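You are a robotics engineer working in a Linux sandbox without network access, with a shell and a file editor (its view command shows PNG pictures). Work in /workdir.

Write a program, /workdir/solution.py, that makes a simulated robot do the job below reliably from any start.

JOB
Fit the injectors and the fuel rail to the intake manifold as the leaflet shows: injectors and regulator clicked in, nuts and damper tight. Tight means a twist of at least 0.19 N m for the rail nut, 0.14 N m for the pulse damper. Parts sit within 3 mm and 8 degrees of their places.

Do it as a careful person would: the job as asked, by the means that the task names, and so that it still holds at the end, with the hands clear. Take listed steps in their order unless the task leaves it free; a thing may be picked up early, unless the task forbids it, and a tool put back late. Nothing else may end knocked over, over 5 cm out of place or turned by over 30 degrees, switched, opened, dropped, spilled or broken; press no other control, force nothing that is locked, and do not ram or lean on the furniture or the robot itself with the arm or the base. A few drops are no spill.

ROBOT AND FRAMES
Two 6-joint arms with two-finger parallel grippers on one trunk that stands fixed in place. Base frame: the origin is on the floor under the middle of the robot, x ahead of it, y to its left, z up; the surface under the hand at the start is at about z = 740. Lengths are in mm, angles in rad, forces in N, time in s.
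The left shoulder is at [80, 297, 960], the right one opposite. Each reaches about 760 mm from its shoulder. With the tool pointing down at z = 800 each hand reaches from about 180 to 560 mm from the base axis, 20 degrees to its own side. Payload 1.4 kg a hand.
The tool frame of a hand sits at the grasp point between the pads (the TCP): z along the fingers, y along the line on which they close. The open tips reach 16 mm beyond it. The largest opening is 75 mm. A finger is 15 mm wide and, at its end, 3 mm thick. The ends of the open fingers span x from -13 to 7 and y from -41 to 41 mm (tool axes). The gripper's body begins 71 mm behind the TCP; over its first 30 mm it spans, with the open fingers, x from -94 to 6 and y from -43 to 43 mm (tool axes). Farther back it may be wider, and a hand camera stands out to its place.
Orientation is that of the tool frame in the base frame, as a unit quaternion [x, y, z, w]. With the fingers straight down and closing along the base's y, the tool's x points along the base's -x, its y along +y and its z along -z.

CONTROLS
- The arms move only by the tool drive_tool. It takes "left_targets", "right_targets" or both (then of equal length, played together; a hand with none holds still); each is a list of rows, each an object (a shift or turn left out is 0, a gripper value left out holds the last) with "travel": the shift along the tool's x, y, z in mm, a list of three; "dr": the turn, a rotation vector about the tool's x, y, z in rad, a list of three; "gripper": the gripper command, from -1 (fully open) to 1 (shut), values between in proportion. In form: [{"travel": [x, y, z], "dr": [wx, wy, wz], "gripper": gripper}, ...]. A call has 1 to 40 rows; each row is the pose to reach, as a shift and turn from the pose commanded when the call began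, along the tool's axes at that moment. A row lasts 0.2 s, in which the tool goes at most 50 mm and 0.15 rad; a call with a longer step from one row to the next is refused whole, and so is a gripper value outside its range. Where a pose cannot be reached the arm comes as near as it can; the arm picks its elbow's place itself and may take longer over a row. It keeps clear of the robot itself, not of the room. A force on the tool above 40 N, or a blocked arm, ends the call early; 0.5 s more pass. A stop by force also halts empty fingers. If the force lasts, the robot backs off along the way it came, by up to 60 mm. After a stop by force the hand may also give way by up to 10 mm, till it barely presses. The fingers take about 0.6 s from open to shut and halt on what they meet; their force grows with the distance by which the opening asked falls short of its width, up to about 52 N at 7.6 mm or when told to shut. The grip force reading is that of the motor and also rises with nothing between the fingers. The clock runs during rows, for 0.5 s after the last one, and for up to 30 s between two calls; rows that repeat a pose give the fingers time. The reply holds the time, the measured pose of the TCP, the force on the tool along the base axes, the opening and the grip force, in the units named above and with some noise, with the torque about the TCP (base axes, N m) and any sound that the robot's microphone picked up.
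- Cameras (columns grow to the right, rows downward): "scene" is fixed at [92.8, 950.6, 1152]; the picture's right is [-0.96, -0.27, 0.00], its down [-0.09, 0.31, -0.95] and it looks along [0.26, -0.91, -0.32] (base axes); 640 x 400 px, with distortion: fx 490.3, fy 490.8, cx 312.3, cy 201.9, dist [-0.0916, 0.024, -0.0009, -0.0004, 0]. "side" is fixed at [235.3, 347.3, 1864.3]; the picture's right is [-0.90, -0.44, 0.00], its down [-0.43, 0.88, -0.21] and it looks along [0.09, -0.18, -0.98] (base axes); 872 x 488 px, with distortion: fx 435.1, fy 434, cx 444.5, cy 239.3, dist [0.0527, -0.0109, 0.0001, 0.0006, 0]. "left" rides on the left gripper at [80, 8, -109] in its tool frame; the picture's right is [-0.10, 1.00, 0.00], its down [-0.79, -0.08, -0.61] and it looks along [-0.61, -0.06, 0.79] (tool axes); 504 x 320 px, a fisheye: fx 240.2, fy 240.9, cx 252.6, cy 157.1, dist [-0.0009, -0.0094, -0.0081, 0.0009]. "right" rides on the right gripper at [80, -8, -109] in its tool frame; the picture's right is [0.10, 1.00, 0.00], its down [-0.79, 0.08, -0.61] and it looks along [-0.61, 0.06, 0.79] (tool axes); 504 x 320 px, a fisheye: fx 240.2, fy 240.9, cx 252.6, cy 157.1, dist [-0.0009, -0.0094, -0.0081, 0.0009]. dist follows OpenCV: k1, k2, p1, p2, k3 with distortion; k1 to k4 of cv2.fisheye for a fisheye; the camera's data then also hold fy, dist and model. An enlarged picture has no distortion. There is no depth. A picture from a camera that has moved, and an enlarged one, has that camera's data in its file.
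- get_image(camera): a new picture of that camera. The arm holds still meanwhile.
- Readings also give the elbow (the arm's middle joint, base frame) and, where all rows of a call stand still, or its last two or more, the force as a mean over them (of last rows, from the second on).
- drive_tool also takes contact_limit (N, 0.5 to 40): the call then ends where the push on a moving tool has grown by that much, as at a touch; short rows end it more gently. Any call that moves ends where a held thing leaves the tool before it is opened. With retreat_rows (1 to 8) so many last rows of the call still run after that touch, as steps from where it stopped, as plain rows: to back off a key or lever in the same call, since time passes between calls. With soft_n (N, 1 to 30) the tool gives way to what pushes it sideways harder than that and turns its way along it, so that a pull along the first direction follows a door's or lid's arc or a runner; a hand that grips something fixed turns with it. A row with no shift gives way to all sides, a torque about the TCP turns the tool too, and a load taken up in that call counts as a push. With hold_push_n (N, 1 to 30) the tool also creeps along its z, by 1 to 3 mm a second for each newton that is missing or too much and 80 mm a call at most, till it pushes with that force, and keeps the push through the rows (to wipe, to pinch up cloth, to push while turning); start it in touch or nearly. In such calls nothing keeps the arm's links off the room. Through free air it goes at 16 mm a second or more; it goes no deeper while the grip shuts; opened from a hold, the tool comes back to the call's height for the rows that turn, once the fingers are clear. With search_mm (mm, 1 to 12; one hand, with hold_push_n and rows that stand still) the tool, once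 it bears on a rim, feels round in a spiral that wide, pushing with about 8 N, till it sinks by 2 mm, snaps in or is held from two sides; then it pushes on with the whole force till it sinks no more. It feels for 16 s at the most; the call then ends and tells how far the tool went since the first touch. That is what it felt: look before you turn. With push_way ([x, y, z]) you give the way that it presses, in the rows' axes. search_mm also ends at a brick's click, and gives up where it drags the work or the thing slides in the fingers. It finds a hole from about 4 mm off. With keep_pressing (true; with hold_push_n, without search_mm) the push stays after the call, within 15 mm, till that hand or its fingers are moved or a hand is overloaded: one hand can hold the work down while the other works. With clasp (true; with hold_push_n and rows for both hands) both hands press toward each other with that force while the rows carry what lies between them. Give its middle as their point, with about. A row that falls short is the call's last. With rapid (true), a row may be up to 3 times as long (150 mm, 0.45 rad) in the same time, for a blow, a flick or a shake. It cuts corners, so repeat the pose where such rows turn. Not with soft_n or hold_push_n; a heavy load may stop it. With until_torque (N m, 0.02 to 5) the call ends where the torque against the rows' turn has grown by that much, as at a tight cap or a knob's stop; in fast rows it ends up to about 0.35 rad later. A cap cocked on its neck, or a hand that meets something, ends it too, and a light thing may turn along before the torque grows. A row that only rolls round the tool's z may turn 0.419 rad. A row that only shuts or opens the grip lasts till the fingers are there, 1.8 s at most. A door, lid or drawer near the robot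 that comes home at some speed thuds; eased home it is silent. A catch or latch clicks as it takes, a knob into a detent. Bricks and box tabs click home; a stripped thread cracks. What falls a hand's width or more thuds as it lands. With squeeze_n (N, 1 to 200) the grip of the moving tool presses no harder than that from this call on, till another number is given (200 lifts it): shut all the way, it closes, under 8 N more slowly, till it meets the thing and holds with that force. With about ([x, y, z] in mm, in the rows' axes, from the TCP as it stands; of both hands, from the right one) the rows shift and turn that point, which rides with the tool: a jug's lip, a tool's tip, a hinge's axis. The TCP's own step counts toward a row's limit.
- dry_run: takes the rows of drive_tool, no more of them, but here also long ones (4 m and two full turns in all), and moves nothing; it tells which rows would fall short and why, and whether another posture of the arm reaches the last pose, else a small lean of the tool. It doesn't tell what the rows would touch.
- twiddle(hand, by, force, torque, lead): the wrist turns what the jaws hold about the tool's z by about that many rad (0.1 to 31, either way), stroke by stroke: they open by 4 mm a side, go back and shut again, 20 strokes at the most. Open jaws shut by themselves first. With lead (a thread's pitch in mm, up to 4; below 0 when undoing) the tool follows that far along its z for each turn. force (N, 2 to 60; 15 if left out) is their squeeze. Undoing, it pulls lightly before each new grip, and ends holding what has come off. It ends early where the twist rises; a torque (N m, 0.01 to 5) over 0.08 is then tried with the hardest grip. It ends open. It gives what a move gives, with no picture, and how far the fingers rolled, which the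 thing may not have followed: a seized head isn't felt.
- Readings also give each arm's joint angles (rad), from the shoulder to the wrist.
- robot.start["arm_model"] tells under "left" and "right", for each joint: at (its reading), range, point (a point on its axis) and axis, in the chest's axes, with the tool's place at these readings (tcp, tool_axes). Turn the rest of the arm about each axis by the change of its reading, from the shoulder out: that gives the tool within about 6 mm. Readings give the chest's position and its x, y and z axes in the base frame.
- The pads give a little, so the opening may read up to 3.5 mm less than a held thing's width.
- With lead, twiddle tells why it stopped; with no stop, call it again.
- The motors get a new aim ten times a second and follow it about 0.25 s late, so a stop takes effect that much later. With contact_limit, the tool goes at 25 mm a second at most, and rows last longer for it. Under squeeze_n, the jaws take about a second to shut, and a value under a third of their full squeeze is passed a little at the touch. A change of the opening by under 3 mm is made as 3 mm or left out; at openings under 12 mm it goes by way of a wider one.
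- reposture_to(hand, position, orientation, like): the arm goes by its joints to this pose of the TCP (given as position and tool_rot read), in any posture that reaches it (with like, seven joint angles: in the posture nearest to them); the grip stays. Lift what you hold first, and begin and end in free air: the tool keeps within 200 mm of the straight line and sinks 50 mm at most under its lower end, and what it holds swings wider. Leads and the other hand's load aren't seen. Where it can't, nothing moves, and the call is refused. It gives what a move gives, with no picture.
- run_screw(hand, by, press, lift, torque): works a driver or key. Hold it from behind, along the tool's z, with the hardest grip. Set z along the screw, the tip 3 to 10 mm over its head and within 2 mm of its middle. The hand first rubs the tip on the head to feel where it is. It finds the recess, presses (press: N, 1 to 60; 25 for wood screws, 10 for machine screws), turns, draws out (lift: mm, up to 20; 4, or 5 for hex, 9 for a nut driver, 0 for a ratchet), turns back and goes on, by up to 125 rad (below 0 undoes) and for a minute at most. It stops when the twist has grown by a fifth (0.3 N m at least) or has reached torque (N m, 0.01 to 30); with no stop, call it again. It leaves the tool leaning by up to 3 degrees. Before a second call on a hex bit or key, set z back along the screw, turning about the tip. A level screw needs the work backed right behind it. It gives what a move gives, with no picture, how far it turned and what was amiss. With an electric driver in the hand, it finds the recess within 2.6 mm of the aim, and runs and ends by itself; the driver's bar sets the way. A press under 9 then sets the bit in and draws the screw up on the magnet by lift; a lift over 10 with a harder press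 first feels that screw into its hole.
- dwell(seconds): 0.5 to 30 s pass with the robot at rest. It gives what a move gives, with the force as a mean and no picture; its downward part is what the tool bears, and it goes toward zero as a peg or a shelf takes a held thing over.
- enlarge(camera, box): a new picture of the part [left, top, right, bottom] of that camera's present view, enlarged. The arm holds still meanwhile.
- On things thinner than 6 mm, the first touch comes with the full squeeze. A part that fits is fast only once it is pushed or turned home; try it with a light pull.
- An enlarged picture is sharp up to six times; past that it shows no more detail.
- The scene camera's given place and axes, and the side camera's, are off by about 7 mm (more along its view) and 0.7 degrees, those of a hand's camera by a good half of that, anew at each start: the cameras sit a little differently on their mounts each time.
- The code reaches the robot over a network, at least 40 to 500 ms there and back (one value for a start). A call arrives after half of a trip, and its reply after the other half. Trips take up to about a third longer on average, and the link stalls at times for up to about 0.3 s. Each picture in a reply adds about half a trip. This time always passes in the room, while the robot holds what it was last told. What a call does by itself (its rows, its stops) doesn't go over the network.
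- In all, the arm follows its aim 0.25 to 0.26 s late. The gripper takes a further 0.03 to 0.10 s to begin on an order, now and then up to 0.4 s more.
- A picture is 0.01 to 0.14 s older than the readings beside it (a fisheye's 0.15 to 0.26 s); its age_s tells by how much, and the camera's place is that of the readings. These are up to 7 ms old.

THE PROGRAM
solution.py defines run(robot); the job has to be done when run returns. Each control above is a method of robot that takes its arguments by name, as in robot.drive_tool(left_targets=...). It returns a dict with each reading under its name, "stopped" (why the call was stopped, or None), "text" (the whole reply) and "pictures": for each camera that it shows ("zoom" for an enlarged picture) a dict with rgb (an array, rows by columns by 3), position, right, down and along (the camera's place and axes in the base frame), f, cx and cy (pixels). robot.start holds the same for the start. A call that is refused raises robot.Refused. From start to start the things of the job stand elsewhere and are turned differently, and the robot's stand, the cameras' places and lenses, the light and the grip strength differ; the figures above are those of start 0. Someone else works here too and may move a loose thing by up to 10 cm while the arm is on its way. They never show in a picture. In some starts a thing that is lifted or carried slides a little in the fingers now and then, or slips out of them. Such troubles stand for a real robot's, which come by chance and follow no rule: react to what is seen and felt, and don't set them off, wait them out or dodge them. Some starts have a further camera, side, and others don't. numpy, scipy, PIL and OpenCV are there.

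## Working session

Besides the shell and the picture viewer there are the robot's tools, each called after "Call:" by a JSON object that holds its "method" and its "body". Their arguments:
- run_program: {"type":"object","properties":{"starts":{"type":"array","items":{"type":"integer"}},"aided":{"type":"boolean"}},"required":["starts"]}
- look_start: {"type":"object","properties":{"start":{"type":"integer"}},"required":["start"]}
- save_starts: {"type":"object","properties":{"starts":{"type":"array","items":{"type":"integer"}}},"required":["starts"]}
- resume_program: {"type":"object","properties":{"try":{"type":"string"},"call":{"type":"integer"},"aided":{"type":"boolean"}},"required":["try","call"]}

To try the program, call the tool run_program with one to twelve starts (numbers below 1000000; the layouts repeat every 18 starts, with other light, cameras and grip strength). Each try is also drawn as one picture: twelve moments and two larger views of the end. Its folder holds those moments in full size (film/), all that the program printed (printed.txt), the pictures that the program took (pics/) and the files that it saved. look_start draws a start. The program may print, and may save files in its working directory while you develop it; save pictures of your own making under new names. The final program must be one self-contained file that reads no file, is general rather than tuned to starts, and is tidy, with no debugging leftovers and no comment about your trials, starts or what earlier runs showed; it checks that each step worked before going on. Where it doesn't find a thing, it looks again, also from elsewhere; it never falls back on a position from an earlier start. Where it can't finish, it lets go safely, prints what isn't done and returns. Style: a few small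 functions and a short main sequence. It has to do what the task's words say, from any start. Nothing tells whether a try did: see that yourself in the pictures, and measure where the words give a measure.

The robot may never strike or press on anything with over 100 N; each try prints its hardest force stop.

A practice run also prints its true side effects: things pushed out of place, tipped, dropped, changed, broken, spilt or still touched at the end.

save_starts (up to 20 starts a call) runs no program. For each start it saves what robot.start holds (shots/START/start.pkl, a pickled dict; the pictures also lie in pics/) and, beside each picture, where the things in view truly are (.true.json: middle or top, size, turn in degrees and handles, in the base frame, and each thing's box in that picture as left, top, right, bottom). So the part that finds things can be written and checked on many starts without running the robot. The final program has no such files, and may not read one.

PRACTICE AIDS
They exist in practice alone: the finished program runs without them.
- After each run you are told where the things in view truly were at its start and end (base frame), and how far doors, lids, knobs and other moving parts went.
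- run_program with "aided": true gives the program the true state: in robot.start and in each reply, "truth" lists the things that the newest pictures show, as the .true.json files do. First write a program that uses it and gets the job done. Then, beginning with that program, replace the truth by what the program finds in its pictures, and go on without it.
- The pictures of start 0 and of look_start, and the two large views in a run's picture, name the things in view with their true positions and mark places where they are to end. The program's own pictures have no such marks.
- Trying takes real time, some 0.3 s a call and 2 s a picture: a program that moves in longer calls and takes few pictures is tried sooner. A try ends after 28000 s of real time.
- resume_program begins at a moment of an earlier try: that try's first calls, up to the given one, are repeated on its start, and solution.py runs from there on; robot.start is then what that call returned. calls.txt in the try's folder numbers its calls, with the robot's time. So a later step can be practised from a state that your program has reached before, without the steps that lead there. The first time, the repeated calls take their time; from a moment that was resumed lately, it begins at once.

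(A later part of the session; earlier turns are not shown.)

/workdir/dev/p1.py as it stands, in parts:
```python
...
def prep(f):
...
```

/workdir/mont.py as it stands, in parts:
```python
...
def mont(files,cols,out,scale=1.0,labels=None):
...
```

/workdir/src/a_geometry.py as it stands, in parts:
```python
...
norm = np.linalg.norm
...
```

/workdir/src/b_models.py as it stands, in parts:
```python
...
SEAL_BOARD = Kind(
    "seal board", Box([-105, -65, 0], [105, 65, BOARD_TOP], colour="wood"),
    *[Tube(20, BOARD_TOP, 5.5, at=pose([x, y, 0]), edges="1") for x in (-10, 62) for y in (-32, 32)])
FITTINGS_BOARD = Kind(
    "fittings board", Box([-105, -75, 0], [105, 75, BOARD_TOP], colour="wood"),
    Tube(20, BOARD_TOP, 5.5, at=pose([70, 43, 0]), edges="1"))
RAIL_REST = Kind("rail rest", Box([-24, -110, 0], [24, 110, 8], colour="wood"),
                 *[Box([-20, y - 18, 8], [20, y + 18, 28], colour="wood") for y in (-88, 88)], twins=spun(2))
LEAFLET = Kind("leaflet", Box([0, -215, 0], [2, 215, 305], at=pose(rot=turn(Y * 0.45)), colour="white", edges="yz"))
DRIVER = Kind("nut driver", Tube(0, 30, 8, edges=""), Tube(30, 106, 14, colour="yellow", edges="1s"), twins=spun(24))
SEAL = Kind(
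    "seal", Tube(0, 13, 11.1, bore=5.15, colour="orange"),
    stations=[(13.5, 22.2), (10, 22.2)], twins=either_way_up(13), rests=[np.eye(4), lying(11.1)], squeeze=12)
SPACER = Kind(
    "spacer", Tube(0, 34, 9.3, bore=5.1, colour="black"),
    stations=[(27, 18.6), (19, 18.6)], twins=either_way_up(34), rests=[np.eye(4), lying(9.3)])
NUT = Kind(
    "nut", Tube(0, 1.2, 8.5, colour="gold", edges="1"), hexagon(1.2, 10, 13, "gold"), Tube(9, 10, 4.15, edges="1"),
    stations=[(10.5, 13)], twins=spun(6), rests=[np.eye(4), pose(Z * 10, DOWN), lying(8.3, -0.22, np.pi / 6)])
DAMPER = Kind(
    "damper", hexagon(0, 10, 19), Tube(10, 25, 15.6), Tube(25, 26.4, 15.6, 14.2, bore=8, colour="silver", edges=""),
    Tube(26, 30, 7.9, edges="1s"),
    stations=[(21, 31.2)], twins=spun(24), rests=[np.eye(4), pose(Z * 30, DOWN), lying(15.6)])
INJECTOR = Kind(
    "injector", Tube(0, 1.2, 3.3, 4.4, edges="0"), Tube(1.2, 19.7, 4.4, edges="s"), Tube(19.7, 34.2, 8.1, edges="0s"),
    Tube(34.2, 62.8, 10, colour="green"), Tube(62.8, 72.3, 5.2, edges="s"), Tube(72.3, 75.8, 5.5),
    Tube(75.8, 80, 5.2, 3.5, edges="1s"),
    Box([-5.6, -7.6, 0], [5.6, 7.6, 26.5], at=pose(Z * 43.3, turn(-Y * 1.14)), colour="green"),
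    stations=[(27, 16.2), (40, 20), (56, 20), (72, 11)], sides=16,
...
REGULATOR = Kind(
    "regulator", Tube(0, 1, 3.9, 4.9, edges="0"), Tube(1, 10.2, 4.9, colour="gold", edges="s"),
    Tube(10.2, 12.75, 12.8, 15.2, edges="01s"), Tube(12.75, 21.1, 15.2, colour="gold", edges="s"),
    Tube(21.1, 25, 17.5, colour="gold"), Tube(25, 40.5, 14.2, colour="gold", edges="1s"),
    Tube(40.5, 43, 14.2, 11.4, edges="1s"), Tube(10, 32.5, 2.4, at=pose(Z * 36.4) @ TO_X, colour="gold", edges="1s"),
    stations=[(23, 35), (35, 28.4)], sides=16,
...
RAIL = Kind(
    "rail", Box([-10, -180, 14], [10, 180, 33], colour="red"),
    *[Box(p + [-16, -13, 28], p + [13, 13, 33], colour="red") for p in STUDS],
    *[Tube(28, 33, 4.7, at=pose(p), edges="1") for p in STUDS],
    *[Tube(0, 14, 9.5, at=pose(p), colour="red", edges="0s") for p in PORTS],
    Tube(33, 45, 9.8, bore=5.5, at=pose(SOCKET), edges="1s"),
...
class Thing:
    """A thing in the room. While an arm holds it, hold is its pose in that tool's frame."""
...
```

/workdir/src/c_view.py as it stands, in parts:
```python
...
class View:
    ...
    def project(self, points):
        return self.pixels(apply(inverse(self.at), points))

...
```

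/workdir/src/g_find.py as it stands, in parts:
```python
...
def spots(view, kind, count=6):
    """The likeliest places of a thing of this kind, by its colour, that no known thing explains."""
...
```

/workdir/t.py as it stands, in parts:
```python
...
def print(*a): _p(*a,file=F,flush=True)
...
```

```bash
cd /workdir && cat src/f_sight.py src/g_find.py dev/run_survey.py dev/lib.py dev/p1.py dev/tail_common.py mont.py
```

```text
# ---------------------------------------------------------------- finding things

@functools.lru_cache(maxsize=8)
def edge_maps(view, blur):
    """For each of eight directions, how much more of an edge across it each pixel is than its surroundings."""
    dx, dy = (cv2.Sobel(view.smooth, cv2.CV_32F, *order) / 4 for order in ((1, 0), (0, 1)))
    xx, xy, yy = ((a * b).sum(-1) for a, b in ((dx, dx), (dx, dy), (dy, dy)))
    maps = []
    for a in np.arange(8) * np.pi / 8:
        share = (xx * np.cos(a) ** 2 + xy * np.sin(2 * a) + yy * np.sin(a) ** 2) / (xx + yy + 1e-9)
        edge = (share ** 3 * (xx + yy) / (xx + yy + 0.04)).astype(np.float32)
        maps.append(cv2.GaussianBlur(edge, (0, 0), blur) - cv2.blur(edge, (41, 41)))
    return np.array(maps)


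def screens_for(view, but):
    """What may hide a thing in a view, with poses in the camera's frame."""
    back = inverse(view.at)
    others = [(thing.shape, back @ thing.at) for thing in view.arm.things if thing is not but]
    other_hand = view.arm.other
    return view.hand + others + [(shape, back @ other_hand.at) for shape in (fingers(round(other_hand.gap)), HAND_BODY)]


def edge_scores(view, maps, outline, pixels):
    """How well an outline lies on edges, for many places in the picture of its points."""
    bins = np.round(np.arctan2(outline.normal[:, 1], outline.normal[:, 0]) * 8 / np.pi).astype(int) % 8
    whole = np.clip(pixels.round().astype(int), 0, view.size - 1)
    return (maps[bins, whole[..., 1], whole[..., 0]] * view.inside(pixels)).sum(-1) / (len(bins) + 5)


def sureness(outlines):
    sure = np.concatenate([outline.sure for outline in outlines])
    return sure.sum() / (len(sure) + 8)


def fit_camera(views, manifold, camera, root, schedule):
    """Fits the camera's pose, which is off by root times standard numbers, to the manifold's edges."""
    screens = screens_for(views[0], manifold)
    numbers, doubt, outlines = fit(
        lambda x: [(view, manifold.shape, inverse(nudged(camera, root @ x)) @ manifold.at, screens) for view in views],
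        np.ones(6), schedule, 2.5)
    return sureness(outlines), nudged(camera, root @ numbers), root @ doubt @ root.T


def first_sight(arm, view, manifold, reach):
    """The camera's pose, when both it and the manifold's place are still in much doubt."""
    maps, guesses = edge_maps(view, 2.2), []
    shifts = grid(np.arange(-reach, reach, 4.5), np.arange(-1.4 * reach, 1.4 * reach, 4.5), [0])
    for yaw in np.arange(-0.24, 0.25, 0.04):
        at = manifold.at @ upright([0, 0, 0], yaw)
        outline = Outline(view, manifold.shape, inverse(view.at) @ at, [], 0, 14)
        scores = edge_scores(view, maps, outline, view.project(apply(at, outline.points) + shifts[:, None]))
        guesses += [(scores[i], shifted(at, shifts[i])) for i in np.argsort(-scores)[:60]]
    fits = []
    for _, at in apart(guesses, 25)[:8]:
        camera = manifold.at @ inverse(at) @ view.at
        root = difference_root(camera, manifold.middle)
        fits.append(fit_camera([view], manifold, camera, root, [(12, 3), (9, 2), (6, 1.3), (3, 0.8)]))
    return max(fits, key=lambda found: found[0])


def difference_root(camera, point):
    """The doubt of a camera that may swing round a point which it sees."""
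    swings = [difference(camera, turned(camera, axis * 1e-3, point)) * 70 for axis in np.eye(3)]
    return np.transpose([*np.eye(6)[:3] * 12, *swings])


def apart(guesses, gap):
    """The best guesses (score, pose), without those that lie near a better one."""
    kept = []
    for score, at in sorted(guesses, key=lambda guess: -guess[0]):
        if all(norm(at[:3, 3] - other[:3, 3]) + 40 * norm(at[:3, :3] - other[:3, :3]) > gap for _, other in kept):
            kept.append((score, at))
    return kept


def locate(arm, point=None, size=130):
    """Takes pictures and learns from the manifold in them where the camera truly is. Returns the views."""
    manifold = arm.things[0]
    arm.rest()
    views = [arm.picture()] + ([] if point is None else [arm.picture(point, size)])
    slope = arm.slope()
    root = 2 * np.linalg.cholesky(slope @ arm.doubt @ slope.T + np.diag(SIGHTING ** 2) * 9)
    sure, camera, doubt = fit_camera(views[:1], manifold, views[0].at, root, [(9, 2), (5, 1.2), (3, 0.8)])
    if len(views) > 1:
        sure, camera, doubt = fit_camera(views, manifold, camera, root, [(6, 1.2), (3, 0.8)])
    if sure > 0.5:
        arm.learn(camera, doubt)
    for view in views:
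        view.at = arm.at @ arm.mount
    return sure, views


def fit_mount(arm):
    """Learns from the fingers' outlines how the camera sits on the hand."""
    views = []
    for gap in (22, 75):
        arm.jaws(gap)
        arm.rest()
        views.append((arm.picture(apply(arm.at, [-8, 0, 0]), 125), fingers(round(arm.gap, 1))))
    mount = arm.mount
    numbers, _, outlines = fit(lambda x: [(view, shape, inverse(nudged(mount, x)), []) for view, shape in views],
                               [3] * 3 + [0.005] * 3, [(32, 6), (16, 3), (7, 1.2), (4, 0.7)], 1.0)
    if sureness(outlines) > 0.4:
        arm.mount = nudged(mount, numbers)
    return sureness(outlines), numbers


# ---------------------------------------------------------------- finding loose things

# Each colour's ranges of hue, saturation and brightness, measured from the manifold's grey.
COLOURS = {"green": (128, 161, 0.28, 9, -9, 9), "red": (-8, 17, 0.4, 9, -9, 9), "orange": (17, 44, 0.48, 9, -9, 9),
           "wood": (43, 72, 0.2, 0.75, -9, 9), "gold": (64, 125, 0.4, 1.3, -9, 9), "yellow": (70, 95, 1.1, 9, -9, 9),
           "black": (-180, 180, 0, 0.4, -9, -0.8), "silver": (-180, 180, 0, 0.25, -0.35, 9),
           "white": (-180, 180, 0, 0.15, 0.05, 9)}
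BASES = (MANIFOLD, SEAL_BOARD, FITTINGS_BOARD, RAIL_REST)


@functools.lru_cache(maxsize=64)
def open_pixels(view):
    """Which pixels the hand does not cover."""
    mask, (shape, local) = np.ones(view.rgb.shape[:2], np.float32), view.hand[0]
    for solid in shape:
        cv2.fillConvexPoly(mask, cv2.convexHull(view.pixels(apply(local, solid.corners)).astype(np.int32)), 0)
    return mask


@functools.lru_cache(maxsize=64)
def coloured(view, colour):
    r, g, b = np.moveaxis(view.smooth - view.arm.grey, -1, 0)
    values = np.degrees(np.arctan2(g - b, r - g)), np.hypot(g - b, r - g), (r + g + b) / 3
    ranges = np.reshape(COLOURS[colour], (3, 2))
    return open_pixels(view) * np.all([(v >= low) & (v <= high) for v, (low, high) in zip(values, ranges)], axis=0)


def in_sight(view, points):
    pixels = view.project(points)
    return view.inside(pixels, 2) & (sample(open_pixels(view), pixels[None])[0] > 0.5)


def first_hit(things, starts, rays):
    """Where rays that run downward meet the table or what stands on it as a base."""
    heights = np.arange(TABLE + 75, TABLE - 0.5, -1.0)
    points = starts[..., None, :] + rays[..., None, :] * ((heights - starts[..., 2:]) / rays[..., 2:])[..., None]
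    hit = points[..., 2] <= TABLE
    for thing in things:
        if thing.kind in BASES:
            hit |= (thing.shape.distance(apply(inverse(thing.at), points.reshape(-1, 3)), 1) <= 0).reshape(hit.shape)
    return points[np.arange(len(points)), hit.argmax(-1)]


def ground(things, points):
    return first_hit(things, np.reshape(points, (-1, 3)), -Z)[:, 2]


def spots(view, kind, count=6):
    """The likeliest places of a thing of this kind, by its colour, that no known thing explains."""
    things, eye = view.arm.things, view.at[:3, 3]
    middle = view.rays(view.size * [0.5, 0.2 if view.model == "fisheye" else 0.5])[0]
    size = view.focal[0] * min(kind.paint.std(0).max() * 0.7, 30) * max(-middle[2], 0.3) / (eye[2] - TABLE)
    share = cv2.GaussianBlur(coloured(view, kind.colour), (0, 0), size)
    tops = (share == ndimage.maximum_filter(share, int(3 * size) + 3)) & (share > 0.08)
    pixels = np.argwhere(tops)[np.argsort(-share[tops])][:80, ::-1]
    rays = view.rays(np.vstack([view.centre, pixels]))[1:]
    rays = rays[view.inside(pixels, 2) & (rays[:, 2] < -0.3)]
    hits = first_hit(things, eye, rays)
    places = hits + rays * apply(kind.rests[0], kind.paint)[:, 2].mean() / rays[:, 2:]
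    free = (np.abs(apply(inverse(things[0].at), places)[:, :2] - [100, 0]) < [340, 650]).all(1)
    for thing in things:
        local = [apply(inverse(thing.at), points) for points in (places, hits)]
        if thing.kind.colour == kind.colour or (thing.kind is MANIFOLD and kind.colour == "silver"):
            free &= ~thing.shape.hides(local[1], apply(inverse(thing.at), eye)) & (thing.shape.distance(local[1], 10) > 3)
        if thing.kind not in BASES:
            free &= thing.shape.distance(local[0], 10) > 2
    return places[free][:count]


def grain_of(kind):
    return float(np.clip(kind.shape.reach / 24, 0.9, 6))


def scan(view, kind, place, rests, yaws=(-np.pi, np.pi)):
    """Guesses (score, pose) of how a thing of the kind rests with its coloured part near a place."""
    grain, scale = grain_of(kind), view.focal[0] / norm(place - view.at[:3, 3])
    edges = edge_maps(view, round(max(grain * scale * 0.8, 1) * 2) / 2)
    colour = cv2.GaussianBlur(coloured(view, kind.colour), (0, 0), max(grain * scale * 0.5, 0.7))
    shifts, painted = grid(*[np.arange(-10, 11) * grain] * 2), []
    level = np.median(ground(view.arm.things, place + grid([-4, 0, 4], [-4, 0, 4], [0])))

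    def pixels(points):
        here = view.project(points)
        return here + np.tensordot(shifts, [view.project(points + axis) - here for axis in (X, Y)], 1)

    for rest in rests:
        twins = max(1, sum(rest[2, :3] @ twin[:3, :3] @ rest[2, :3] > 0.999 for twin in kind.twins))
        step = 2.5 * grain / kind.shape.reach if twins < 12 else 7
        for yaw in np.arange(yaws[0], min(yaws[1], yaws[0] + 2 * np.pi / twins), step):
            at = upright(Z * level, yaw) @ rest
            at = shifted(at, (place - apply(at, kind.paint).mean(0)) * [1, 1, 0])
            painted.append((sample(colour, pixels(apply(at, kind.paint))).mean(1), at))
    enough, guesses = 0.7 * max(shares.max() for shares, _ in painted), []
    for shares, at in painted:
        if shares.max() >= enough:
            outline = Outline(view, kind.shape, inverse(view.at) @ at, [], 0, 2.2 * grain)
            scores = edge_scores(view, edges, outline, pixels(apply(at, outline.points))) + 0.15 * shares
            guesses.append((scores.max(), shifted(at, np.r_[shifts[scores.argmax()], 0])))
    return apart(guesses, 8 * grain)


def refine(views, thing, spread, spans):
    """Fits a thing's pose, which is in doubt by a spread along the base's axes. Returns its quality and pose."""
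    shape, at, middle = thing.shape, thing.at, thing.middle
    screens = [screens_for(view, thing) for view in views]
    scale = max(view.focal[0] / norm(middle - view.at[:3, 3]) for view in views)

    def moved(x):
        return shifted(turned(at, x[3:], middle), x[:3])

    numbers, _, outlines = fit(
        lambda x: [(view, shape, inverse(view.at) @ moved(x), hiding) for view, hiding in zip(views, screens)],
        spread, [(max(span * scale, 3), max(span * scale / 6, 0.7)) for span in spans], np.clip(shape.reach / 40, 0.7, 4))
    return sureness(outlines) * min(1, 0.5 + tint(views, thing, moved(numbers))), moved(numbers)


def tint(views, thing, at):
    """The share of a thing's coloured part that shows its colour."""
    points, shares = apply(at, thing.kind.paint), []
    for view in views:
        seen = in_sight(view, points)
        for other in view.arm.things:
            if other is not thing:
                seen &= ~other.shape.hides(*[apply(inverse(other.at), p) for p in (points, view.at[:3, 3])])
        shares += list(sample(coloured(view, thing.kind.colour), view.project(points)[None])[0][seen])
    return sum(shares) / (len(shares) + 3)


def identify(views, kind, guesses):
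    """The best quality and pose that a thing of the kind has, of some guesses."""
    grain, slack = grain_of(kind), 0.25 if kind in (INJECTOR, REGULATOR) else 0.06 if kind is RAIL else 0.012
    spread, found = [3 * grain, 3 * grain, 2 + 20 * slack, slack, slack, 0.2], [(0, None)]
    for _, at in guesses:
        points = apply(at, kind.skin)
        best = sorted(views, key=lambda view: -in_sight(view, points).mean() / norm(view.at[:3, 3] - at[:3, 3]))[:4]
        found.append(refine(best, Thing(kind, at), spread, [3 * grain, 1.8 * grain, 0.7 * grain]))
    return max(found, key=lambda pair: pair[0])


def find_large(views, kind):
    """The best quality and pose of a large thing, from whole pictures."""
    seeds = [(view, place) for view in views for place in spots(view, kind, 2)]
    ring = kind.shape.reach * 0.8 * spun(12)[:, :3, 0]
    seeds.sort(key=lambda seed: seed[0].rays(seed[0].project(seed[1]))[0, 2] - in_sight(seed[0], seed[1] + ring).mean())
    chosen = []
    for view, place in seeds:
        if sum(norm(place - other) < 100 for _, other in chosen) < 2:
            chosen.append((view, place))
    return identify(views, kind, [guess for view, place in chosen[:6] for guess in scan(view, kind, place, kind.rests)[:2]])


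def find_leaflet(views, manifold):
    places = apply(manifold.at, grid([280, 380], [-180, -60, 60, 180], [140]))
    best = sorted(views, key=lambda view: -in_sight(view, places - [70, 0, 130]).sum())[:2]
    guesses = [guess for view in best for place in places for guess in scan(view, LEAFLET, place, LEAFLET.rests, (-0.5, 0.5))]
    return identify(views, LEAFLET, apart(guesses, 40)[:6])
def run(robot):
    things=[];arms=[Arm(robot,s,things) for s in('left','right')]
    arms[0].other,arms[1].other=arms[1],arms[0]
    man=Thing(MANIFOLD,pose([480,-10,TABLE]));things.append(man)
    things.append(Thing(Kind('all',Box([200,-600,0],[900,900,140])),pose([0,0,TABLE])))
    rec=[]
    def keep(v,tag): 
        rec.append(dict(tag=tag,side=v.arm.side,rgb=cv2.imencode('.png',v.rgb)[1],d={k:x for k,x in v.__dict__.items() if k not in('rgb','smooth','arm','hand')},gap=v.arm.gap,mount=v.arm.mount,other=v.arm.other.at))
    try:
        for a in arms: park(a)
        for a in arms:
            log('mount',fit_mount(a))
        for n,a in enumerate(arms):
            move(a,pose([370,110*a.sign,1040],turn(-Z*.35*a.sign)@DOWN@turn(-Y*.15)));a.rest()
            v=a.picture();keep(v,'first');box=things.pop()
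            sure,cam,doubt=first_sight(a,v,man,130 if n==0 else 70)
            log('first',sure,difference(v.at,cam)*DEG)
            if n==0:
                p=man.middle;off=p-apply(v.at@inverse(cam),p);off[2]=0
                man.rest=shifted(man.rest,-off);cam=shifted(cam,-off);log('man',man.rest[:3,3]);a.doubt[:2,:2]+=np.eye(2)*30**2
            else: a.doubt[:2,:2]+=np.eye(2)*10**2
            a.learn(cam,doubt)
            tried=[v.at[:3,3]]
            for slope in (.8,1.3,.6):
                things.append(box);p=apply(man.at,[20,60*a.sign,40]);move(a,vantage(a,p,300,slope,tried,box));things.pop()
                b=a.at;sure,vs=locate(a,p,260);log('loc',a.side,sure,difference(b,a.at)*DEG,a.q);tried.append(vs[0].at[:3,3])
                for v in vs: keep(v,'cal')
            if n==0:
                off=np.r_[a.error[:2],0];man.rest=shifted(man.rest,-off);a.error[:2]=0;a.set_read(a.read);log('man',man.rest[:3,3],truth(robot.start,'intake manifold'))
                for r in rec[1:]: r['d']['at']=shifted(r['d']['at'],-off)
            things.append(box)
            for x,y in ((340,120),(340,380),(540,430),(720,400),(620,200)):
                p=np.array([x,y*a.sign,750.]);t=vantage(a,p,350,1.3,(),box)
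                if t is None: log('no vantage',p);continue
                move(a,t);a.rest();v=a.picture();keep(v,'wide');log('wide',p,v.at[:3,3],a.q)
                r=robot.get_image(camera='scene') if 0 else None
                for th in TR:
                    c=np.array(th['centre'])
                    if max(th['size'])<100 and norm((c-p)[:2])<150 and all(norm(c-d)>45 for d in done) : keep(a.picture(c,150),'zoom');done.append(c)
            park(a);log(a.error.reshape(4,6))
    except Exception: log(traceback.format_exc());print(traceback.format_exc())
    pickle.dump((rec,man.rest,TR),open('rec.pkl','wb'))
_run=run
def run(robot):
    global TR,done
    TR=robot.start.get('truth') or [];done=[]
    _run(robot)
import glob,pickle,sys,os,json
sys.path.insert(0,'/workdir')
from mont import mont
for f in sorted(glob.glob('/workdir/src/*.py')): exec(compile(open(f).read(),f,'exec'))
np.set_printoptions(suppress=True,precision=2,linewidth=170)
def draw(view,items,im=None,k=1,col=(0,255,255),step=1.0,screens=()):
    if im is None: im=cv2.resize(view.rgb[...,::-1],None,fx=k,fy=k,interpolation=cv2.INTER_CUBIC) if k!=1 else view.rgb[...,::-1].copy()
    for shape,T in items:
        o=Outline(view,shape,inverse(view.at)@T,[(s,inverse(view.at)@t) for s,t in screens],3,step)
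        for p in (o.origin+.5)*k-.5:
            x,y=int(round(p[0])),int(round(p[1]))
            if 0<=y<im.shape[0] and 0<=x<im.shape[1]: im[y,x]=col
    return im
def tri(obs):
    A=np.zeros((3,3));b=np.zeros(3)
    for v,p in obs:
        r=v.rays([p])[0];M=np.eye(3)-np.outer(r,r);A+=M;b+=M@v.at[:3,3]
    x=np.linalg.solve(A,b)
    return x,[round(float(norm(v.project(x)-p)),1) for v,p in obs]
class Bag: pass
def load_rec(path):
    rec,man,TR=pickle.load(open(path,'rb'));out=[]
    for r in rec:
        v=View.__new__(View);v.__dict__.update(r['d']);v.rgb=cv2.imdecode(r['rgb'],1)
        v.smooth=cv2.GaussianBlur(np.log(v.rgb.astype(np.float32)+12),(0,0),.8)
        v.tag=r['tag'];v.hand=[(fingers(round(r['gap'])),inverse(r['mount']))];v.arm=Bag();v.arm.side=r['side'];v.arm.things=[];v.arm.mount=r['mount'];v.arm.other=Bag();v.arm.other.at=r['other'];v.arm.other.gap=75
        out.append(v)
    return out,man,TR
from lib import *
import time
def prep(f):
    V,man,TR=load_rec(f);things=[Thing(MANIFOLD,man)]
    for side in('left','right'):
        C=[]
        for v in V:
            if v.arm.side==side and v.tag=='cal' and v.model=='fisheye':
                P=apply(man,np.r_[grid([-10,10],np.arange(-150,150,10),[37]),grid([100,112],np.arange(-150,140,10),[66])]);p=v.project(P);p=p[v.inside(p)&(p[:,1]<130)];C.append(sample(v.smooth,p[None])[0])
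        for v in V:
            if v.arm.side==side: v.arm.grey=np.median(np.vstack(C),0).astype('f4');v.arm.things=things
    return V,things,TR
def job(f):
    V,things,TR=prep(f);Wd=[v for v in V if v.model=='fisheye' and v.tag!='first'];out=f[14:25]
    for kind in (SEAL_BOARD,FITTINGS_BOARD,RAIL,RAIL_REST,LEAFLET):
        t=time.time();q,at=find_leaflet(Wd,things[0]) if kind is LEAFLET else find_large(Wd,kind)
        out+=f' | {q:.2f} {time.time()-t:.0f}s'
        if at is not None: things.append(Thing(kind,at));out+=f' {(at[:3,3]-things[0].at[:3,3]).round().astype(int)} {np.degrees(yaw_of(at)):.0f}'
    print(out,flush=True)
    return [draw(Wd[i],[(t.shape,t.at) for t in things[1:]],step=4)[:200] for i in(3,8)],[(t.kind.name,t.at) for t in things]
if __name__=='__main__':
    import multiprocessing as mp
    cv2.setNumThreads(1);F=sorted(glob.glob('/workdir/runs/00[78]*/rec.pkl'));R=mp.Pool(2).map(job,F)
    pickle.dump(dict(zip(F,[r[1] for r in R])),open('/tmp/p1.pkl','wb'));mont(sum([r[0] for r in R],[]),4,'/tmp/a.png',.9)


# ================================================================ DEV ONLY
import pickle, time, traceback
np.set_printoptions(suppress=True, precision=2, linewidth=190)
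LOG = open("log.txt", "a")
T0 = time.time()
def log(*a):
    print(f"[{time.time()-T0:6.1f}]", *a, file=LOG, flush=True)
DEG = np.array([1, 1, 1, 57.3, 57.3, 57.3])
def truth(reply, name):
    return [t for t in (reply.get("truth") or []) if t["name"] == name]
import sys,cv2,numpy as np
def mont(files,cols,out,scale=1.0,labels=None):
    ims=[cv2.imread(f) if isinstance(f,str) else f for f in files]
    ims=[cv2.resize(i,None,fx=scale,fy=scale,interpolation=cv2.INTER_AREA if scale<1 else cv2.INTER_CUBIC) if scale!=1 else i.copy() for i in ims]
    h=max(i.shape[0] for i in ims);w=max(i.shape[1] for i in ims)
    rows=(len(ims)+cols-1)//cols
    M=np.zeros((rows*h,cols*w,3),np.uint8)
    for k,i in enumerate(ims):
        lab=labels[k] if labels else (files[k].split('/')[-1][:-4] if isinstance(files[k],str) else str(k))
        cv2.putText(i,str(lab),(3,14),0,0.5,(0,255,255),1)
        M[k//cols*h:k//cols*h+i.shape[0],k%cols*w:k%cols*w+i.shape[1]]=i
    cv2.imwrite(out,M)
if __name__=='__main__':
    mont(sys.argv[4:],int(sys.argv[2]),sys.argv[1],float(sys.argv[3]))
```

View /workdir/start0/pics/000_side.png

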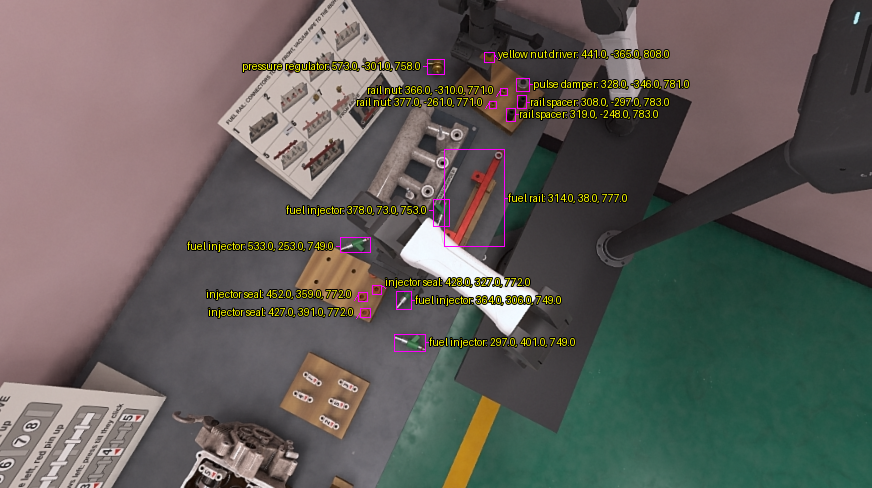

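View /workdir/start0/pics/000_scene.png

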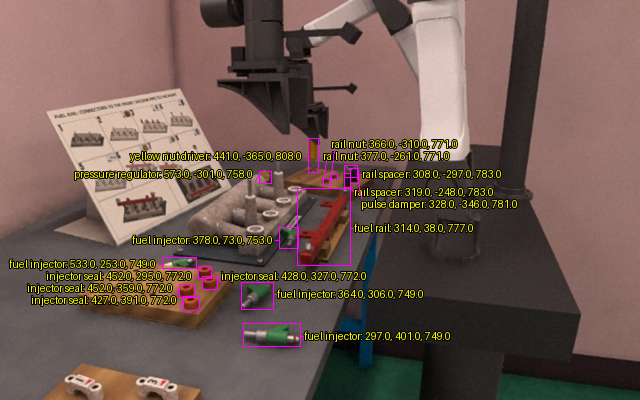

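```bash
cd /workdir && ls runs runs/00[2-4]*/ runs/002*/pics runs/003*/pics | head -120
```

```text
runs:
002_start0
003_start14
004_start0
005_start0
006_start0
007_start0
008_start1
008_start10
008_start12
008_start13
008_start15
008_start16
008_start2
008_start5
008_start8
008_start9

runs/002_start0/:
calls.txt
film
film.png
pics
printed.txt
solution.py

runs/002_start0/pics:
000_left.json
000_left.png
000_right.json
000_right.png
000_scene.json
000_scene.png
000_side.json
000_side.png
001_zoom.json
001_zoom.png
002_zoom.json
002_zoom.png
003_zoom.json
003_zoom.png
004_zoom.json
004_zoom.png

runs/003_start14/:
calls.txt
film
film.png
pics
printed.txt
solution.py

runs/003_start14/pics:
000_left.json
000_left.png
000_right.json
000_right.png
000_scene.json
000_scene.png
000_side.json
000_side.png
005_right.json
005_right.png
009_right.json
009_right.png
010_zoom.json
010_zoom.png
011_zoom.json
011_zoom.png
012_zoom.json
012_zoom.png
013_zoom.json
013_zoom.png
014_zoom.json
014_zoom.png
015_zoom.json
015_zoom.png
017_zoom.json
017_zoom.png
018_zoom.json
018_zoom.png

runs/004_start0/:
calls.txt
film
film.png
log.pkl
pics
printed.txt
solution.py
```

```bash
cd /workdir && python3 mont.py /tmp/a.png 3 0.9 runs/003_start14/pics/01[0-5]_zoom.png
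```

```text
(no output)
```

View /tmp/a.png

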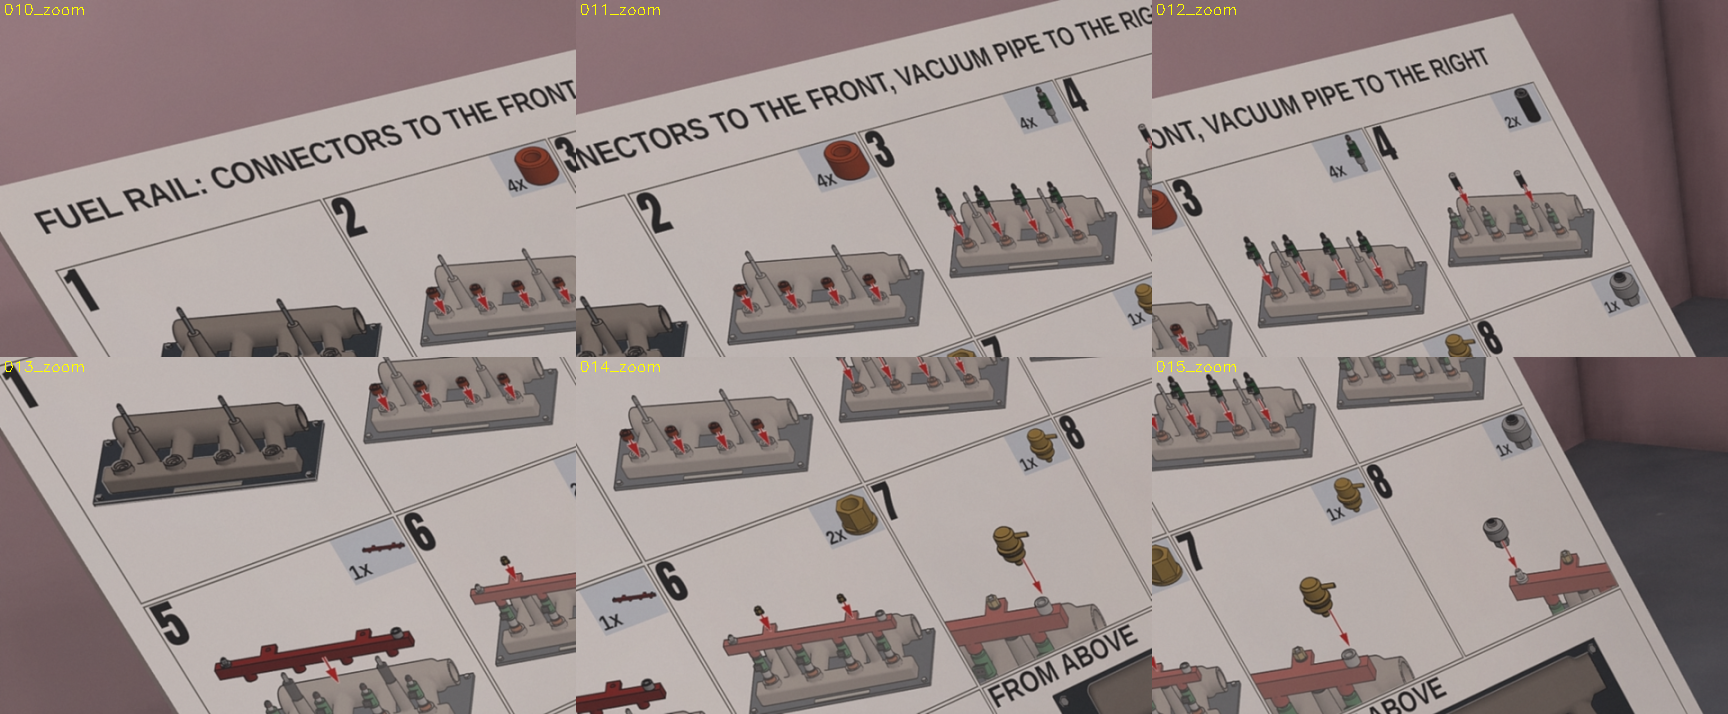

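```bash
cd /workdir && ls /tmp/p1.pkl; cat > dev/p2.py <<'EOF'
from p1 import *
NAMES={'injector seal':SEAL,'fuel injector':INJECTOR,'rail spacer':SPACER,'rail nut':NUT,'pulse damper':DAMPER,'pressure regulator':REGULATOR,'yellow nut driver':DRIVER}
KN={k.name:k for k in (SEAL_BOARD,FITTINGS_BOARD,RAIL,RAIL_REST,LEAFLET)}
P1=pickle.load(open('/tmp/p1.pkl','rb'))
def job(f):
    V,things,TR=prep(f);Wd=[v for v in V if v.model=='fisheye' and v.tag!='first'];out=f[14:25]+'\n'
    for n,at in P1[f][1:]:
        if n=='rail rest' and any(s in f for s in('start1/','start2/','start13','start16')): continue
        things.append(Thing(KN[n],at))
    ims=[]
    for name,kind in NAMES.items():
        tr=np.array([t['centre'] for t in TR if t['name']==name]).reshape(-1,3)
        S=np.vstack([spots(v,kind) for v in Wd])
        d=norm(S[:,None,:2]-tr[None,:,:2],axis=-1) if len(tr) else np.full((len(S),1),999.)
        out+=f'  {kind.name}: hits {(d<35).sum(0)} false {(d.min(1)>35).sum()} {S[d.min(1)>35][:4,:2].round().astype(int).tolist()}\n'
    print(out,end='',flush=True)
if __name__=='__main__':
    import multiprocessing as mp
    cv2.setNumThreads(1);F=sorted(glob.glob('/workdir/runs/00[78]*/rec.pkl'));R=mp.Pool(2).map(job,F)
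EOF
cd dev && time OMP_NUM_THREADS=1 python3 p2.py
```

```text
/tmp/p1.pkl
008_start10
  seal: hits [ 5  7  9 10] false 34 [[442, -165], [411, -102], [414, -131], [424, -9]]
  injector: hits [ 8  4  4 10] false 4 [[295, 279], [296, 176], [298, -97], [620, 13]]
  spacer: hits [0 0] false 0 []
  nut: hits [7 5] false 73 [[700, -562], [566, -368], [779, -627], [583, 256]]
  damper: hits [0] false 6 [[473, 378], [479, 342], [479, 340], [479, 339]]
  regulator: hits [3] false 50 [[697, -553], [551, -351], [570, 236], [639, 180]]
  nut driver: hits [0] false 3 [[640, -455], [639, -462], [639, -477]]
007_start0/
  seal: hits [ 5  3 10  6] false 29 [[291, 108], [285, 69], [286, 37], [306, 139]]
  injector: hits [4 9 4 7] false 9 [[173, 33], [173, -43], [173, -13], [181, 357]]
  spacer: hits [0 0] false 0 []
  nut: hits [4 4] false 70 [[562, -313], [557, 309], [485, 372], [554, 372]]
  damper: hits [0] false 6 [[332, 475], [336, 453], [336, 455], [336, 456]]
  regulator: hits [9] false 30 [[537, 287], [470, 267], [558, 268], [513, 267]]
  nut driver: hits [2] false 3 [[176, 29], [457, -421], [175, -25]]
008_start12
  seal: hits [ 4 11  5  8] false 28 [[345, 32], [348, 128], [347, 64], [389, -67]]
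  injector: hits [ 4 11  6  6] false 5 [[286, 116], [261, 117], [261, 384], [261, 267]]
  spacer: hits [0 0] false 0 []
  nut: hits [9 6] false 68 [[385, -89], [396, -109], [263, 101], [381, -118]]
  damper: hits [0] false 24 [[719, 320], [832, 338], [835, 339], [838, 339]]
  regulator: hits [5] false 50 [[274, 113], [483, -160], [274, 627], [277, 243]]
  nut driver: hits [0] false 6 [[601, -324], [622, -317], [614, -276], [607, -250]]
008_start1/
  seal: hits [3 7 5 7] false 27 [[388, -138], [387, -168], [409, -180], [409, -222]]
  injector: hits [ 8 11  7  5] false 7 [[658, 217], [311, 90], [309, 94], [307, 334]]
  spacer: hits [0 0] false 0 []
  nut: hits [9 9] false 59 [[568, -572], [490, 251], [741, -575], [571, 198]]
  damper: hits [0] false 6 [[543, 384], [546, 361], [546, 363], [546, 365]]
  regulator: hits [6] false 38 [[553, -334], [746, -576], [548, -376], [481, 233]]
  nut driver: hits [0] false 4 [[688, -473], [680, -452], [670, -458], [652, -464]]
008_start16
  seal: hits [ 5 14  5  9] false 27 [[396, 84], [371, 97], [375, 10], [374, 57]]
  injector: hits [10  5 11  6] false 7 [[305, 581], [305, 499], [330, 257], [307, 287]]
  spacer: hits [0 0] false 6 [[613, -436], [616, -421], [616, -422], [616, -423]]
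  nut: hits [8 6] false 60 [[545, -353], [311, 103], [325, 101], [568, -415]]
  damper: hits [0] false 7 [[880, 279], [877, 279], [874, 279], [871, 278]]
  regulator: hits [6] false 37 [[321, 114], [467, -127], [321, 610], [320, 366]]
  nut driver: hits [0] false 6 [[586, -312], [604, -276], [583, -258], [572, -229]]
008_start13
  seal: hits [10  7 15  8] false 29 [[364, -147], [371, -71], [338, -149], [347, -77]]
  injector: hits [ 5 11 11 10] false 3 [[280, 386], [283, 213], [284, 50]]
  spacer: hits [0 0] false 0 []
  nut: hits [6 6] false 74 [[578, -294], [580, -294], [581, -293], [582, -291]]
  damper: hits [0] false 12 [[492, 424], [491, 437], [491, 436], [491, 434]]
  regulator: hits [10] false 34 [[309, -61], [489, -348], [338, -154], [535, 206]]
  nut driver: hits [0] false 5 [[634, -439], [595, -414], [636, -422], [630, -431]]
008_start2/
  seal: hits [ 4 10  7  8] false 38 [[431, 77], [446, -28], [448, 0], [422, 2]]
  injector: hits [ 6  9 11  4] false 5 [[357, 67], [351, 550], [351, 322], [354, 91]]
  spacer: hits [0 0] false 0 []
  nut: hits [8 6] false 72 [[424, -203], [360, 53], [376, 77], [416, 3]]
  damper: hits [0] false 0 []
  regulator: hits [5] false 63 [[549, -204], [368, 66], [417, 13], [628, -211]]
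  nut driver: hits [0] false 5 [[690, -374], [681, -321], [642, -311], [671, -307]]
008_start15
  seal: hits [ 6 14  6  8] false 26 [[327, -158], [333, -146], [331, -109], [329, -68]]
  injector: hits [ 5  9 10  5] false 2 [[251, 266], [253, 44]]
  spacer: hits [0 0] false 0 []
  nut: hits [7 6] false 59 [[535, -318], [544, -295], [557, 304], [623, 237]]
  damper: hits [0] false 1 [[721, -165]]
  regulator: hits [4] false 37 [[532, -286], [443, -292], [610, 240], [430, -286]]
  nut driver: hits [0] false 4 [[579, -430], [564, -410], [564, -408], [563, -436]]
008_start5/
  seal: hits [ 5  4 12  5] false 0 []
  injector: hits [7 4 9 9] false 15 [[181, 305], [180, 383], [548, 389], [170, 12]]
  spacer: hits [0 0] false 0 []
  nut: hits [4 4] false 55 [[174, 296], [172, 532], [174, 398], [175, 364]]
  damper: hits [0] false 18 [[825, 198], [813, 200], [816, 199], [819, 199]]
  regulator: hits [4] false 27 [[453, 238], [470, 217], [376, -246], [391, 321]]
  nut driver: hits [3] false 3 [[174, 29], [514, -413], [174, -17]]
008_start9/
  seal: hits [6 9 6 6] false 19 [[347, -55], [344, -71], [355, 92], [354, 86]]
  injector: hits [ 4 11  9  4] false 6 [[539, -69], [270, 155], [270, 77], [270, -11]]
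  spacer: hits [0 0] false 0 []
  nut: hits [5 6] false 61 [[646, -371], [630, 232], [568, 306], [571, 309]]
  damper: hits [0] false 12 [[477, 420], [475, 433], [476, 431], [476, 430]]
  regulator: hits [9] false 30 [[616, 233], [449, -327], [617, 235], [559, 309]]
  nut driver: hits [0] false 2 [[540, -485], [526, -485]]
008_start8/
  seal: hits [4 4 5 4] false 21 [[336, -202], [342, -230], [337, -220], [335, -252]]
  injector: hits [ 7 11 10 10] false 4 [[248, 394], [249, 257], [246, 259], [590, 12]]
  spacer: hits [0 0] false 0 []
  nut: hits [5 4] false 73 [[534, 167], [827, -662], [770, -598], [722, -563]]
  damper: hits [0] false 18 [[434, 385], [441, 324], [433, 397], [433, 395]]
  regulator: hits [6] false 36 [[510, -384], [521, 154], [510, -391], [519, 162]]
  nut driver: hits [0] false 5 [[676, -512], [284, 73], [661, -469], [665, -488]]
real	0m6.792s
user	0m10.939s
sys	0m0.488s
```

```bash
cd /workdir/dev && cat > v1.py <<'EOF'
from p1 import *
F=sorted(glob.glob('/workdir/runs/00[78]*/rec.pkl'));ims=[]
for f in F:
    V,things,TR=prep(f)
    c=[np.array(t['centre']) for t in TR if t['name']=='rail nut']
    Zs=[v for v in V if v.tag=='zoom']
    v=min(Zs,key=lambda v:norm(v.project(c[0])-v.size/2)+1000*(v.arm.side=='left'))
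    ims.append(v.rgb[...,::-1])
mont(ims,4,'/tmp/a.png',.8,[f[18:25] for f in F])
EOF
python3 v1.py
```

```text
(no output)
```

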